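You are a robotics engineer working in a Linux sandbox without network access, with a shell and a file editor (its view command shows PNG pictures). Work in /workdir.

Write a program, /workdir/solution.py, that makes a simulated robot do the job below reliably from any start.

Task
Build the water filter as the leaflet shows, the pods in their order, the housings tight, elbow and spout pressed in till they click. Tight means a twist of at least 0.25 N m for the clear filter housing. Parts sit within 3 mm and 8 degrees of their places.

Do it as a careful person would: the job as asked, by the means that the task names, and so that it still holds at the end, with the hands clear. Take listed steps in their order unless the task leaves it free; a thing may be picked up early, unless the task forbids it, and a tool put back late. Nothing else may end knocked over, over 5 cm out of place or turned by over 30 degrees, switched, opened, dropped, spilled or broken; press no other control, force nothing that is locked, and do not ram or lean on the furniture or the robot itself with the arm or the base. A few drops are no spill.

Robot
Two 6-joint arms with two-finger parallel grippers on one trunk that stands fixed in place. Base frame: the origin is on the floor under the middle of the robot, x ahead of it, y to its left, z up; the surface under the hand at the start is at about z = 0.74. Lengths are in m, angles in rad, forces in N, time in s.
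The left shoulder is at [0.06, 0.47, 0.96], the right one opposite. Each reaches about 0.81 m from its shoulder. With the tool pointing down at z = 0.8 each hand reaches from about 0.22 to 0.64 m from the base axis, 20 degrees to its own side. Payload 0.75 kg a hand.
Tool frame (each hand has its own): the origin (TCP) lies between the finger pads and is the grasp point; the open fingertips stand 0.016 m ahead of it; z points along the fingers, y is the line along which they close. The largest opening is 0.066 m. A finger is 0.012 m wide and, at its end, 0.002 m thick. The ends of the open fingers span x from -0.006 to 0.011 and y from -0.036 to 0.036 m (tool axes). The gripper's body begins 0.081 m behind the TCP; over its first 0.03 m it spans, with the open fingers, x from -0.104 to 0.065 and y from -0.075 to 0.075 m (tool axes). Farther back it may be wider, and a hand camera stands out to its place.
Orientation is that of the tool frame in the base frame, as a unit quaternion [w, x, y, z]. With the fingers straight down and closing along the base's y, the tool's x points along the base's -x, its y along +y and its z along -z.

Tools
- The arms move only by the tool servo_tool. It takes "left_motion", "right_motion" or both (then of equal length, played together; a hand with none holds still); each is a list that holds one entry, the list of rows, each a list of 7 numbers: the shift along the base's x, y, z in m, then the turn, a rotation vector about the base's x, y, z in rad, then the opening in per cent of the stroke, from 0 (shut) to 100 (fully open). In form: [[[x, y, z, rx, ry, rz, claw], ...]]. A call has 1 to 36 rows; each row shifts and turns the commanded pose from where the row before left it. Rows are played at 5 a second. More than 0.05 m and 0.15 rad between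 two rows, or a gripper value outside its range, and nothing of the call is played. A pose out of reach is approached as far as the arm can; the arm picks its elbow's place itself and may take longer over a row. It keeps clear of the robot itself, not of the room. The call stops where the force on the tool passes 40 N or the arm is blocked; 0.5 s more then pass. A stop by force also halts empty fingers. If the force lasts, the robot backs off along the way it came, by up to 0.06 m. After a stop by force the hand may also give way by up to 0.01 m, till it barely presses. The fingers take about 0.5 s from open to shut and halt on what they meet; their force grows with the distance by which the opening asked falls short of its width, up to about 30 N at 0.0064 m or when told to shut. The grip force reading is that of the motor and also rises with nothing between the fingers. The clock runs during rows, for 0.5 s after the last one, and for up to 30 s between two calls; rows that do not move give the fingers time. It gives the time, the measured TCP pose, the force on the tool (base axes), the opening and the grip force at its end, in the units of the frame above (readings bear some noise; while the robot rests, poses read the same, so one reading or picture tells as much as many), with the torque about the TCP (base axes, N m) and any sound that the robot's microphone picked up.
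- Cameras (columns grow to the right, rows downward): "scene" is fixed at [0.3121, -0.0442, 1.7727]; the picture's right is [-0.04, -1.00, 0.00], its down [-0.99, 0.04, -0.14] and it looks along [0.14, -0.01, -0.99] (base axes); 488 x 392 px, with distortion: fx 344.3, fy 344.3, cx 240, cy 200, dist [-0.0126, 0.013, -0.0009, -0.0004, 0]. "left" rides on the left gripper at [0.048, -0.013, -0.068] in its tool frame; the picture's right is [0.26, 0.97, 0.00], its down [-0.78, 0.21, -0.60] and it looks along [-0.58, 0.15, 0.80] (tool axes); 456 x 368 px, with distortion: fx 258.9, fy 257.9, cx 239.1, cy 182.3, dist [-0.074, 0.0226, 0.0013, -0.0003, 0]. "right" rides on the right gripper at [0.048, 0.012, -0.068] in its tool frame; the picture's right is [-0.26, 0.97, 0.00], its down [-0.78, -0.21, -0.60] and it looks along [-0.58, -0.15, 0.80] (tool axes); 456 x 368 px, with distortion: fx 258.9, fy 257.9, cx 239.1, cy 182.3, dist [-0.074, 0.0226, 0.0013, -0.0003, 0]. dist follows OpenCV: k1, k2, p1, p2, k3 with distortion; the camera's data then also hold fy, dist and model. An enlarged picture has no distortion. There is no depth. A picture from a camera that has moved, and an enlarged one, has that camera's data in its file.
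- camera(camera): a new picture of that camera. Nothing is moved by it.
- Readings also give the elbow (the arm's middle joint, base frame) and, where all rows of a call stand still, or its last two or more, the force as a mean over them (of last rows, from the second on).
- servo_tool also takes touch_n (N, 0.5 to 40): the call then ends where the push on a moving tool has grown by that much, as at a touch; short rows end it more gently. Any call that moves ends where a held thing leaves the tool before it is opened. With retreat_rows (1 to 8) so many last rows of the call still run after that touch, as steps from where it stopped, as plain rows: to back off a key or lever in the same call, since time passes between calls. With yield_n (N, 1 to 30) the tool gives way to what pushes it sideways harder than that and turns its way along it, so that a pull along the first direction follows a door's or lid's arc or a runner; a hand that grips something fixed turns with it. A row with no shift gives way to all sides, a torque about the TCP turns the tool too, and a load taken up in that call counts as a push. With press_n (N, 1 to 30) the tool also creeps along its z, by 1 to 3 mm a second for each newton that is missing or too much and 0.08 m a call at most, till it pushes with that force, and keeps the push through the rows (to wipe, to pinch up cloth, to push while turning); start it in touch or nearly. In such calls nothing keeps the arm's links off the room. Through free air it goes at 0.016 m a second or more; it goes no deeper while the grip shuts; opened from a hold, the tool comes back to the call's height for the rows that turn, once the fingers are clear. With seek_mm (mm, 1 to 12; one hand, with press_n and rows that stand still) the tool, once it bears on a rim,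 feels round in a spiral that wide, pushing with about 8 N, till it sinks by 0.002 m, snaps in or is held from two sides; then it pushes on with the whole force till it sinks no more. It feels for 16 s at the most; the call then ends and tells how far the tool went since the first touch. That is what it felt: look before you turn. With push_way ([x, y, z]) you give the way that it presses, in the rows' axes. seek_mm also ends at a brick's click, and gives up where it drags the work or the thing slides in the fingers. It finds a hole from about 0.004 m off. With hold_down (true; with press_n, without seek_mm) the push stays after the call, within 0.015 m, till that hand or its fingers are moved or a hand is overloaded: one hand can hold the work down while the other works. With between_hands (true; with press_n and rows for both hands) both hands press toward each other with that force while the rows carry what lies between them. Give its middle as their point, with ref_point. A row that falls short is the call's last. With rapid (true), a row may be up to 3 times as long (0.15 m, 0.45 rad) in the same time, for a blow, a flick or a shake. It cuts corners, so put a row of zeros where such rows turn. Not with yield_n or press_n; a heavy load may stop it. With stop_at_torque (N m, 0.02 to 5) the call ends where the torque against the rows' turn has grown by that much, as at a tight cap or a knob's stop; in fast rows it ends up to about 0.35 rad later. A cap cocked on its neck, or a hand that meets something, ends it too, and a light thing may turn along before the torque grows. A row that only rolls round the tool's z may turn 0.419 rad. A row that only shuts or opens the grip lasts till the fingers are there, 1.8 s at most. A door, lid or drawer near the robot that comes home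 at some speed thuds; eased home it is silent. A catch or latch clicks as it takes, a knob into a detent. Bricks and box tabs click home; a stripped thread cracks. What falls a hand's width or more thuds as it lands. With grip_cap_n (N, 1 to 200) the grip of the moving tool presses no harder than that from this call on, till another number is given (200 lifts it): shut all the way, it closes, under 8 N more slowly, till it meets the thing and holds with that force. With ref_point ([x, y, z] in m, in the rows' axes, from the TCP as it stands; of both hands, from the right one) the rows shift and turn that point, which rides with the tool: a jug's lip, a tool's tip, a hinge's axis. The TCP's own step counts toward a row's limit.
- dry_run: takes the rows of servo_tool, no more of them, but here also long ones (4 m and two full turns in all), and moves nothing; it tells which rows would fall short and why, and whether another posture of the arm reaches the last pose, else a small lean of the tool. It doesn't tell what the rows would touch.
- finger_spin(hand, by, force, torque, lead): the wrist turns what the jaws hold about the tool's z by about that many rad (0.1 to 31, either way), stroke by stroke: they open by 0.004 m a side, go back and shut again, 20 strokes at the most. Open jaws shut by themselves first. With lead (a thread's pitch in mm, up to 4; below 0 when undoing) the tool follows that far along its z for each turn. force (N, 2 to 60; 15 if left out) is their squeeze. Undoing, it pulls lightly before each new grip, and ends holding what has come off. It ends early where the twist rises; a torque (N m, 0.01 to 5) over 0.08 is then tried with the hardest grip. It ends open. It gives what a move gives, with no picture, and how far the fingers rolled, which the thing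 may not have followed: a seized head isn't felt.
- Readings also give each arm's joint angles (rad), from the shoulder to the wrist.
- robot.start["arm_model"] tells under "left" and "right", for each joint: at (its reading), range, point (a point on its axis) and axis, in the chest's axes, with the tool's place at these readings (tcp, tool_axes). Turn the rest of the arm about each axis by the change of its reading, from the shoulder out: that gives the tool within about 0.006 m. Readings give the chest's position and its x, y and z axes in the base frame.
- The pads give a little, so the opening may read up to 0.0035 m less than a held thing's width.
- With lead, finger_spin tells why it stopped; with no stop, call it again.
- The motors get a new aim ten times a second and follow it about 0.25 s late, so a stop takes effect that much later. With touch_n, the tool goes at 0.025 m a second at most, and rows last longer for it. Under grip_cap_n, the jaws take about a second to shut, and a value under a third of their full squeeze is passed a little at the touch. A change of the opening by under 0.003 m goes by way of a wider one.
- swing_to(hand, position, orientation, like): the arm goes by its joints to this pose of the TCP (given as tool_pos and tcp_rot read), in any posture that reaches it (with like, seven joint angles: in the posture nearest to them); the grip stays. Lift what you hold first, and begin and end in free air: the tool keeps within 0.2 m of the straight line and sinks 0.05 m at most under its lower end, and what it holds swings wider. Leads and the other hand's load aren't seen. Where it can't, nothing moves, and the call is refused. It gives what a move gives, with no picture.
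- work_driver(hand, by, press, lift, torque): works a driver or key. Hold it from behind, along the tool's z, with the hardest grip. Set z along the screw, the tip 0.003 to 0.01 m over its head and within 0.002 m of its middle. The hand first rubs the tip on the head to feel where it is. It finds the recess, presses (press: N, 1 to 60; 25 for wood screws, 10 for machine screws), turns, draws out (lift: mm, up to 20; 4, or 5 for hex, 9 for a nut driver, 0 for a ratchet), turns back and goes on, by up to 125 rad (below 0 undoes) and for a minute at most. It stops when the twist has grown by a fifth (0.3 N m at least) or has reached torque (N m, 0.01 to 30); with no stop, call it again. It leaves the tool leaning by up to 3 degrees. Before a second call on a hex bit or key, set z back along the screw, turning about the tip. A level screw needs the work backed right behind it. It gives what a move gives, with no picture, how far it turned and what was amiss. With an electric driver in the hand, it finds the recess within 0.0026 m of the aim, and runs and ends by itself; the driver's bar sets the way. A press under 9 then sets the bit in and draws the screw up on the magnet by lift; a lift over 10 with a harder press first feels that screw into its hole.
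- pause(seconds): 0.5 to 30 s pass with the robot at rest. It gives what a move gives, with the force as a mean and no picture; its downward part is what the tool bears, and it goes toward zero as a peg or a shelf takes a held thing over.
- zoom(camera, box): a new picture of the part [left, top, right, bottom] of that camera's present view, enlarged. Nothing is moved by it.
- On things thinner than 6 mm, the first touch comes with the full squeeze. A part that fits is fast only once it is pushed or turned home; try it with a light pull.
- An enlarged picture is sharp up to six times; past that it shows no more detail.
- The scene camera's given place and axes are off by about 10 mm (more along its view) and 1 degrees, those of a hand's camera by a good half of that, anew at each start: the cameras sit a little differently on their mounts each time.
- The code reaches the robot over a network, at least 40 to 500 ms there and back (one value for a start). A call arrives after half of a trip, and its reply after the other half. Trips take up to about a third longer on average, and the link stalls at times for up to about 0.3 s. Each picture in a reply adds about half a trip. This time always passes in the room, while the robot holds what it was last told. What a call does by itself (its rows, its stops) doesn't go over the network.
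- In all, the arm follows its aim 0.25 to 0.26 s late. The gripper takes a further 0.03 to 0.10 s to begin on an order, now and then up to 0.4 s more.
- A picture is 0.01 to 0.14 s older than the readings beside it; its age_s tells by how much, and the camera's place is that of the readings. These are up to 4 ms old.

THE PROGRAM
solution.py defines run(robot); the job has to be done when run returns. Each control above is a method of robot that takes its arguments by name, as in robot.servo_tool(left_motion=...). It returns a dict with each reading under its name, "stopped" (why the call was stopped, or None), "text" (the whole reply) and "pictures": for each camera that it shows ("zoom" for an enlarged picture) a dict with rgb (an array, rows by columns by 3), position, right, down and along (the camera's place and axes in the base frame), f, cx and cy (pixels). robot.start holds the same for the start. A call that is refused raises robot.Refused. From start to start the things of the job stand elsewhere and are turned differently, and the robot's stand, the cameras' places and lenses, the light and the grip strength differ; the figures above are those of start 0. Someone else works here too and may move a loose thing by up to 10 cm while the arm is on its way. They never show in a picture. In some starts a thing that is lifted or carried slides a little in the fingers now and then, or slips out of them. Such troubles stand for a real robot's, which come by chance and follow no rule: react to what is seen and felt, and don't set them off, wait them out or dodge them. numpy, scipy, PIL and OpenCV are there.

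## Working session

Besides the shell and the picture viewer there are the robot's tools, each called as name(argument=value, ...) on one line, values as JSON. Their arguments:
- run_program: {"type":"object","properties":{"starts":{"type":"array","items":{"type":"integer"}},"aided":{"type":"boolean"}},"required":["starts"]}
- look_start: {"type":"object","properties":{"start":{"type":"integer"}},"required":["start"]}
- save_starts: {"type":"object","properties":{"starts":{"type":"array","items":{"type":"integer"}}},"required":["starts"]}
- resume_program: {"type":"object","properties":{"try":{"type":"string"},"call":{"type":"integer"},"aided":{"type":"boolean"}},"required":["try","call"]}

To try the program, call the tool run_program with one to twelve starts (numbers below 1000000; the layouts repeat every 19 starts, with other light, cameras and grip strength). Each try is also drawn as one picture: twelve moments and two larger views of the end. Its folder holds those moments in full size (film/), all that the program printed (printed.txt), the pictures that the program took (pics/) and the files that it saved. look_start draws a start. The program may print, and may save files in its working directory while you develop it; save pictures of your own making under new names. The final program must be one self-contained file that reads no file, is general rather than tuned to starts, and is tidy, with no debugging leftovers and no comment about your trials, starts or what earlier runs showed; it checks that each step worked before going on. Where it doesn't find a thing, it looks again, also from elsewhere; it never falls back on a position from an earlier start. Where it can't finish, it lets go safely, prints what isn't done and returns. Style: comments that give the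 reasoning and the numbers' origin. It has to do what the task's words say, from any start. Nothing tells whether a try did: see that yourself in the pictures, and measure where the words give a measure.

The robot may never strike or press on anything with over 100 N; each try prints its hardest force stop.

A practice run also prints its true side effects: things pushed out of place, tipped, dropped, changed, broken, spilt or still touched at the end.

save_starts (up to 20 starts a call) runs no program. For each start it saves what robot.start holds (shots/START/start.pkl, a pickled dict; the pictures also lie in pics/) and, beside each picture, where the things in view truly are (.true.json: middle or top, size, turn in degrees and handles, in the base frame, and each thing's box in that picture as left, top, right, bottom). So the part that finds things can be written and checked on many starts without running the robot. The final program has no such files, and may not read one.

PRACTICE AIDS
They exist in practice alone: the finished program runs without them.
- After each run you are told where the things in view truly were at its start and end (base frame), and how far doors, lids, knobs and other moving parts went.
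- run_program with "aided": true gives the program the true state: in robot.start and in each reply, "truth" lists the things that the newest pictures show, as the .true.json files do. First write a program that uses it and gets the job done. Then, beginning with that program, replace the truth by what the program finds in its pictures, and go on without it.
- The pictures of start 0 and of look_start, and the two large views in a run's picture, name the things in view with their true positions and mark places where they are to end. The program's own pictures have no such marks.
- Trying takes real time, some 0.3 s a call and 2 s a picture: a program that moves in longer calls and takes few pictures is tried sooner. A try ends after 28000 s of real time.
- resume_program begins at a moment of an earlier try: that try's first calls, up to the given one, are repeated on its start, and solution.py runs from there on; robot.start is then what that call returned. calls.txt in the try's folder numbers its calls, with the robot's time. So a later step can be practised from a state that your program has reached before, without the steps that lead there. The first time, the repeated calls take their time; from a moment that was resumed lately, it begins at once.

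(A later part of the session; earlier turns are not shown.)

```bash
cd /workdir && echo '{"keep":1,"minutes":135}' > tmp/cfg.json && cat exp/dev.py && cat build.py && wc -l parts/*
```

```text
# ================================================================ DEV HARNESS
import io as _io, pickle as _pk, os as _os, time as _time, traceback as _tb, json as _json, resource as _res
np.set_printoptions(precision=1, suppress=True, linewidth=200)
cv2.setNumThreads(1)
exec(open('/workdir/exp/draw.py').read())
_CFG = _json.load(open('/workdir/tmp/cfg.json'))
class _D: calls = 0; t = 0; n = 0; depth = 0; truth = {}; job = None; log = None; robot = None; t0 = _time.time(); mock = False; cur = None; inside = 0; views = []
def _log(*a):
    _D.log.write('%4d %6.1f ' % (_D.calls, _D.t) + ' ' * _D.depth + ' '.join(str(x) for x in a) + '\n'); _D.log.flush()
_print = print
def print(*a, **k):
    _log('PRINT', *a)
    if not str(a[0]).startswith('setback') or _D.mock: _print(*a, **k)
class _Robot:
    def __init__(s, r): s._r = r; s.start = r.start; s.Refused = r.Refused
    def __getattr__(s, name):
        f = getattr(s._r, name)
        def g(**k):
            _D.calls += 1
            if _time.time() - _D.t0 > 60 * _CFG.get('minutes', 1e5) or _os.path.exists('halt'): _log('HALT'); raise _Enough
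            r = f(**k); _D.t = r.get('time_s', _D.t)
            if r.get('truth'): _D.truth[k.get('camera')] = (_D.calls, r['truth'])
            if r.get('stopped'): _log('STOP', name, r['stopped'], '|', r['text'][:260].replace('\n', ' '))
            if 'heard' in r.get('text', ''): _log('HEARD', r['text'].partition('heard')[2][:60].replace('\n', ' '))
            return r
        return g
def _names():
    N = {}
    for k, v in globals().items():
        if isinstance(v, Shape) or (isinstance(v, type) and v.__module__ == Shape.__module__): N[k] = v
        elif k in ('PODS', 'CARTRIDGES', 'FINGERS', 'PALMS'): N.update({f'{k}{i}': x for i, x in enumerate(v)})
    N['robot'] = _D.robot; N['PALM'] = copy(PALMS[0])
    return N
def _save(obj, path): open(path, 'wb').write(_dumps(obj))
def _load(path): return _loads(open(path, 'rb').read())
def _dumps(obj):
    ids = {id(v): k for k, v in _names().items()}
    class P(_pk.Pickler):
        def persistent_id(s, o):
            if isinstance(o, View): return ('view', [dict(p, rgb=cv2.imencode('.jpg', np.asarray(p['rgb'], np.uint8), [1, 97, cv2.IMWRITE_JPEG_SAMPLING_FACTOR, cv2.IMWRITE_JPEG_SAMPLING_FACTOR_444])[1]) for p in o.pictures], o.T, o.white, o.blockers)
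            return ids.get(id(o))
    f = _io.BytesIO(); P(f).dump(obj); return f.getvalue()
def _loads(data):
    N = _names(); seen = {}
    class U(_pk.Unpickler):
        def persistent_load(s, k):
            if isinstance(k, tuple):
                key = k[1][0]['rgb'].tobytes()
                if key not in seen: seen[key] = View([dict(p, rgb=cv2.imdecode(p['rgb'], 1)) for p in k[1]], *k[2:])
                return seen[key]
            return N[k]
    return U(_io.BytesIO(data)).load()
Arm.palm = property(lambda s: PALMS[s.side == 'right'], lambda s, v: None)
_vi = View.__init__
def _vinit(s, pictures, T, white, blockers): _vi(s, pictures, T, white, blockers); s.white = white
View.__init__ = _vinit
def _fmt(x):
    if isinstance(x, Thing): return '%s@%s t%.0f' % (x.shape.name, (x.middle * 1e3).round(), angle_between(x.T[:3, 2], Z) / DEG)
    if isinstance(x, Move):
        if x is NO_MOVE: return 'NO_MOVE'
        o = '%s c%.1f' % (x.sites[0].hand.arm.side, x.cost)
        for s, k in list(zip(x.sites, x.choices))[::max(1, len(x.sites) - 1)]:
            T = s.stops(k)[0]; o += ' [%s c%.1f hd%.0f tl%.0f q%s]' % (_fmt(s.part), s.cost[k], np.arctan2(T[1, 2], T[0, 2]) / DEG, np.arccos(-T[2, 2]) / DEG, s.hand.arm.joints(T))
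        return o
    if isinstance(x, (Seat, str, bool, np.bool_)): return str(x)
    if isinstance(x, (float, np.floating)): return '%.3f' % x
    if isinstance(x, tuple): return ' '.join(_fmt(y) for y in x)
    if isinstance(x, Hand): return x.arm.side[0].upper()
    return ''
def _trace(cls, name, after=None, enter=True):
    f = getattr(cls, name, None)
    if f is None: return
    def g(*a, **k):
        if enter: _log(name, _fmt(a))
        _D.depth += 1; t = _time.process_time(); c = _D.calls
        try: r = f(*a, **k)
        finally: _D.depth -= 1
        if after: _log(name, '->', after(r, *a, **k), '(%dc %.1fs)' % (_D.calls - c, _time.process_time() - t))
        return r
    g.__name__ = name; setattr(cls, name, g)
def _true(part):
    """error against the truth, in the plate's frame"""
    W = _D.job.world; L = [t for c, T in sorted(_D.truth.values(), key=lambda x: -x[0]) if c > _D.calls - 2 for t in T]
    for t in L:
        if 'manifold' in t['name'] or 'base' in t['name']: _D.plate = t
    L = [t for t in L if all(w in t['name'] for w in part.shape.name.split())]
    if not L: return ''
    G = shift(np.round((W.plate.T[:3, 3] - [.548, -.03, 0]) / .05) * .05 * [1, 1, 0] + [.54807, -.0301, .7817]) @ inv(W.plate.T)
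    m = apply(G, part.middle); t = min(L, key=lambda t: norm(m - t['centre']))
    return 'TRUE err %s tilt %s' % ((m - t['centre']) * 1e3, t['tilt'])
def _picture(views, things, tag, about, plate=False, suffix=''):
    if _D.mock: return
    W = _D.job.world; ims = []; others = W.things()
    if plate: base, others = W.assembly(); things = things + [base]
    for v in views:
        near = norm(v.T[:3, 3] - about) < .25
        ims.append(draw(v, things, others, scale=400 / (v.high - v.low)[1], text=tag) if near else draw(v, things, others, scale=400, about=about, size=.18, text=tag))
    cv2.imwrite('v/%04d%s.jpg' % (_D.calls, suffix), np.hstack([i[:399] for i in ims]))
def _vs(t): return ' | vs mouth %s foot %s yaw %.1f' % ((t.T - _D.cur.mouth())[:3, 3] * 1e3, (t.T - _D.cur.foot())[:3, 3] * 1e3, _D.cur.yaw(t.T) / DEG) if _D.cur else ''
_fit, _best_fit = fit, best_fit
def fit(*a, **k): _D.shares = _fit(*a, **k); return _D.shares
def best_fit(*a, **k): _D.shares = [_best_fit(*a, **k)]; return _D.shares[0]
def _watch(cls, name):
    f = getattr(cls, name)
    def g(s, *a):
        W = getattr(s, 'world', s); outer = not _D.inside; _D.inside += 1
        t = a[0] if isinstance(a[0], Thing) else s.part; T0 = t and (s.arm.tool() @ s.hold if name.startswith('study') else t.T); p0 = W.plate.T; r = 'FAILED'; _D.shares = [0]
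        if outer:
            _D.views = [(v, v.T) for v in a if isinstance(v, View)]
            if _CFG.get('keep') and not _D.mock:
                lv, W.last_view = W.last_view, None; state = _dumps((s, name, [x for x in a if not isinstance(x, View)], _D.cur)); W.last_view = lv
        try: r = f(s, *a); return r
        finally:
            _D.inside -= 1; views = [v for v, _ in _D.views]; plate = name in ('inspect', 'study_site')
            o = '%s share %s' % ('' if r is None else r, np.array2string(np.array(_D.shares), precision=2))
            if t: o += ' | %s d%s r%.1f tilt %.1f' % (t.shape.name, (t.anchor - apply(T0, t.shape.anchor)) * 1e3, angle_between(T0[:3, 2], t.T[:3, 2]) / DEG, t.tilt / DEG)
            if name == 'study_site' and len(views) > 1: o += ' | plate %s cam %s' % (step_between(p0, W.plate.T)[[0, 1, 2, 5]] * 1e3, (apply(views[1].T @ inv(_D.views[1][1]), p0[:3, 3]) - p0[:3, 3]) * 1e3)
            if plate and t: o += _vs(t)
            if outer or not r: _log(name, o, _true(t) if t else '')
            if outer and views:
                _picture(views, [t] if t else [], '%d %s %s' % (_D.calls, name, t.shape.name if t else ''), t.anchor if t else a[0], plate)
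                if _CFG.get('keep') and not _D.mock:
                    for v, T in _D.views: v.T = T
                    _save((state, views), 'v/%04d.pkl' % _D.calls)
    setattr(cls, name, g)
for _c, _n in ((Hand, 'sees'), (Hand, 'study_load'), (Hand, 'study_site'), (World, 'inspect')): _watch(_c, _n)
def _F(arm): return np.array(arm.reply[arm.side + '_ft_force'], float)
def _off(arm, T): d = step_between(T, arm.tool()); return 'off %s %.1fdeg' % (d[:3] * 1e3, norm(d[3:]) / DEG)
for _n in ('pick', 'insert', 'release', 'set_down', 'screw', 'calibrate', 'reach_for', 'rake'): _trace(Hand, _n)
for _n in ('relay', 'fill', 'snap_in', 'screw_on', 'straighten'): _trace(Job, _n)
_trace(World, 'lose'); _trace(Job, 'raking', lambda r, *a: _fmt(r), False)
_trace(Job, 'access', lambda r, s, p, **k: _fmt(p) + ' %s %.1f' % (list(k), r), False); _trace(Job, 'plan', lambda r, *a, **k: _fmt(r), False); _trace(Job, 'stroke', lambda r, *a, **k: _fmt(r), False)
_trace(Arm, 'settle', lambda r, s, T, *a, **k: _off(s, T) + ' trim %s' % (s.trim * 1e3).round(), False)
_trace(Arm, 'grip', lambda r, s, *a, **k: 'w %.1f' % (s.width * 1e3), False)
_trace(Hand, 'advance', lambda r, s, T, *a, **k: _off(s.arm, T) + ' F %s' % _F(s.arm), False)
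_trace(Hand, 'travel', lambda r, s, q: _off(s.arm, s.arm.tool(q)) + ' q %s' % q, False)
_trace(Hand, 'twist', lambda r, s, a, *b, **k: '%.0f ' % (a / DEG) + _off(s.arm, s.arm.tool(s.arm.goal)) + ' Mz %.2f F %s' % (s.arm.reply[s.arm.side + '_wrist_torque'][2], _F(s.arm)), False)
_trace(Hand, 'hook', lambda r, s, *a: _off(s.arm, s.arm.tool(s.arm.goal)) + ' F %s' % _F(s.arm), False); _trace(Job, 'look_round')
_trace(Hand, 'entered', lambda r, *a: r, False); _trace(Hand, 'press', lambda r, s: s.arm.sounds)
_trace(Camera, 'calibrate', lambda r, s, *a: '%.2f %s %s' % (r, s.arm.base_error * 1e3, s.arm.joint_error * 1e3), False)
_view = World.view
def _vw(s, camera, *a, **k):
    v = _view(s, camera, *a, **k)
    if camera is s.camera: _D.scene = v
    _D.views = _D.views[-3:] + [(v, v.T)]
    return v
World.view = _vw
def _sv(r, W, *a, **k):
    if not _D.mock: cv2.imwrite('v/s%04d.jpg' % _D.calls, draw(_D.scene, W.things(), scale=760, about=W.board.T[:3, 3] + .05 * X, size=.8, text=_os.path.basename(_os.getcwd()) + ' %d' % _D.calls))
    return 'missing %s weak %s' % ([k.name for k in W.missing], [(t.shape.name, round(float(x), 2)) for t, x in W.seen.items() if x < .5 and t in W.things() and not getattr(t, 'done', 0)])
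_trace(World, 'survey', _sv, False)
_find = World.find_missing
def _fm(s, views):
    if not _D.mock: _save((s, views), 'v/search%04d.pkl' % _D.calls)
    n = len(s.parts); _find(s, views); _log('search', [_fmt(p) for p in s.parts[n:]])
World.find_missing = _fm
_ins = Hand.insert
def _insert(s, seat, yaw): _D.cur = seat; return _ins(s, seat, yaw)
Hand.insert = _insert
class _Enough(BaseException): pass
_GHOST = Shape('ghost', [drum(29, -6, 107, shows=None, opaque=False)])
_persist = Job.persist
def _ps(s, step, *a, **k):
    _D.n += 1
    if _D.n <= getattr(s, '_skip', 0) - (_D.mock and s._skip == 4): return
    _D.cur = a[0] if a and isinstance(a[0], Seat) else None
    if step.__name__ == 'straighten':
        _D.cur = top = a[0][-2]
        if not a[0][-1].part: return
        if _CFG.get('shear') and len(a[0]) > 2:
            h = top.home; top.home = h @ turn(Z, _D.calls) @ shift(4 * MM * X) @ turn(Z, -_D.calls); top.column[0].home, h0 = top.home @ inv(h) @ top.column[0].home, top.column[0].home
            _persist(s, step, *a); top.home, top.column[0].home = h, h0
            for o in a[0]: o.part.T = o.foot()
    if 'only' in _CFG and (step.__name__ == 'fetch_early' or _D.cur and not re.search(_CFG['only'], str(_D.cur))):
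        if _D.cur and _D.cur.kind is HOUSING: s.world.fixtures.append(Thing(_GHOST, _D.cur.foot()))
        return
    if _D.n > 4 and step.__name__ != 'free_hands':
        a0 = a[0] if a else ''
        try: s.free_hands()
        except Setback as e: _log('setback before checkpoint', e)
        if not _D.mock and (step.__name__ == 'fill' or not getattr(_D, 'first', 0)):
            _D.first = 1; _D.robot.pause(seconds=.5); s._skip = _D.n - 1; _save(s, 'ck_%04d.pkl' % _D.calls); _log('CHECKPOINT', step.__name__, a0, 'real %.0fs cpu %.0fs mem %dMB' % (_time.time() - _D.t0, _time.process_time(), _res.getrusage(0).ru_maxrss / 1024))
        if _CFG.get('until') and _CFG['until'] in f'{step.__name__} {a0}' or _os.path.exists('/workdir/tmp/halt'): raise _Enough
    if 'tries' in _CFG: k['tries'] = _CFG['tries']
    return _persist(s, step, *a, **k)
Job.persist = _ps
_Job, _run = Job, run
_ji = Job.__init__
def _jinit(s, robot):
    if _D.resume: s.__dict__.update(_load(_D.resume).__dict__)
    else: _ji(s, robot)
    _D.job = s
Job.__init__ = _jinit
def run(robot):
    _os.makedirs('v', exist_ok=True); _D.log = open('log.txt', 'w'); _D.robot = _Robot(robot); _D.resume = None
    if robot.start.get('time_s', 0) > 1:
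        _D.resume = _CFG['resume']; _D.calls = int(_D.resume[-8:-4])
    try: _run(_D.robot)
    except _Enough: pass
    except Exception: _log(_tb.format_exc()); _print('CRASH', _tb.format_exc().splitlines()[-1])
    _log('END', sum(bool(s.part) for s in _D.job.seats), 'seats; real %.0fs cpu %.0fs' % (_time.time() - _D.t0, _time.process_time()))
_route = route
def route(arm, q, obstacles, load):
    try: return _route(arm, q, obstacles, load)
    except Setback:
        stops = [arm.goal, raised(arm, arm.goal, 1.0), raised(arm, q, 1.0), q]
        for n, (a, b) in enumerate(zip(stops, stops[1:])):
            path = np.linspace(a, b, 20); P = np.concatenate([arm_points(arm, path, max(arm.opening, arm.width)), apply(arm.tool(path), load)], 1); m = P.shape[1]
            _log('ROUTE leg', n, a, arm.tool(a)[:3, 3] * 1e3, [(t.shape.name, round(d.min() * 1e3), int(i[d.argmin()] // m), (apply(inv(arm.tool(a)), P[0, i[d.argmin()] % m]) * 1e3).round().tolist()) for t, i, d in nearby(P.reshape(-1, 3), obstacles, .01) if d.min() < .004])
        raise
import sys,glob
src='\n\n'.join(open(f).read().rstrip('\n')+'\n' for f in sorted(glob.glob('/workdir/parts/*.py')))
open('/workdir/tmp/sol.py','w').write(src)
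for f in sys.argv[1:]:src+='\n\n'+open(f).read()
compile(src,'solution.py','exec')
open('/workdir/solution.py','w').write(src)
   108 parts/10_maths.py
   153 parts/20_shapes.py
   110 parts/25_kit.py
   318 parts/30_vision.py
   201 parts/40_arm.py
    66 parts/45_cameras.py
   270 parts/50_world.py
   219 parts/60_planning.py
   364 parts/70_hand.py
   419 parts/80_job.py
  2228 total
```

```bash
cd /workdir && cat tmp/cfg.json && ls runs | tail -3 && ls tmp/halt 2>/dev/null; ps aux | grep -c python; df -h /workdir | tail -1
```

```text
{"keep":1,"minutes":135}
032_start77
032_start78
032_start79
2
/dev/vda        252G   22G   60G  28% /
```

```bash
cd /workdir && python build.py exp/dev.py && rm -rf tmp/parts_033 && cp -r parts tmp/parts_033 && tail -3 solution.py | cut -c1-100
```

```text
            path = np.linspace(a, b, 20); P = np.concatenate([arm_points(arm, path, max(arm.opening,
            _log('ROUTE leg', n, a, arm.tool(a)[:3, 3] * 1e3, [(t.shape.name, round(d.min() * 1e3), 
        raise
```

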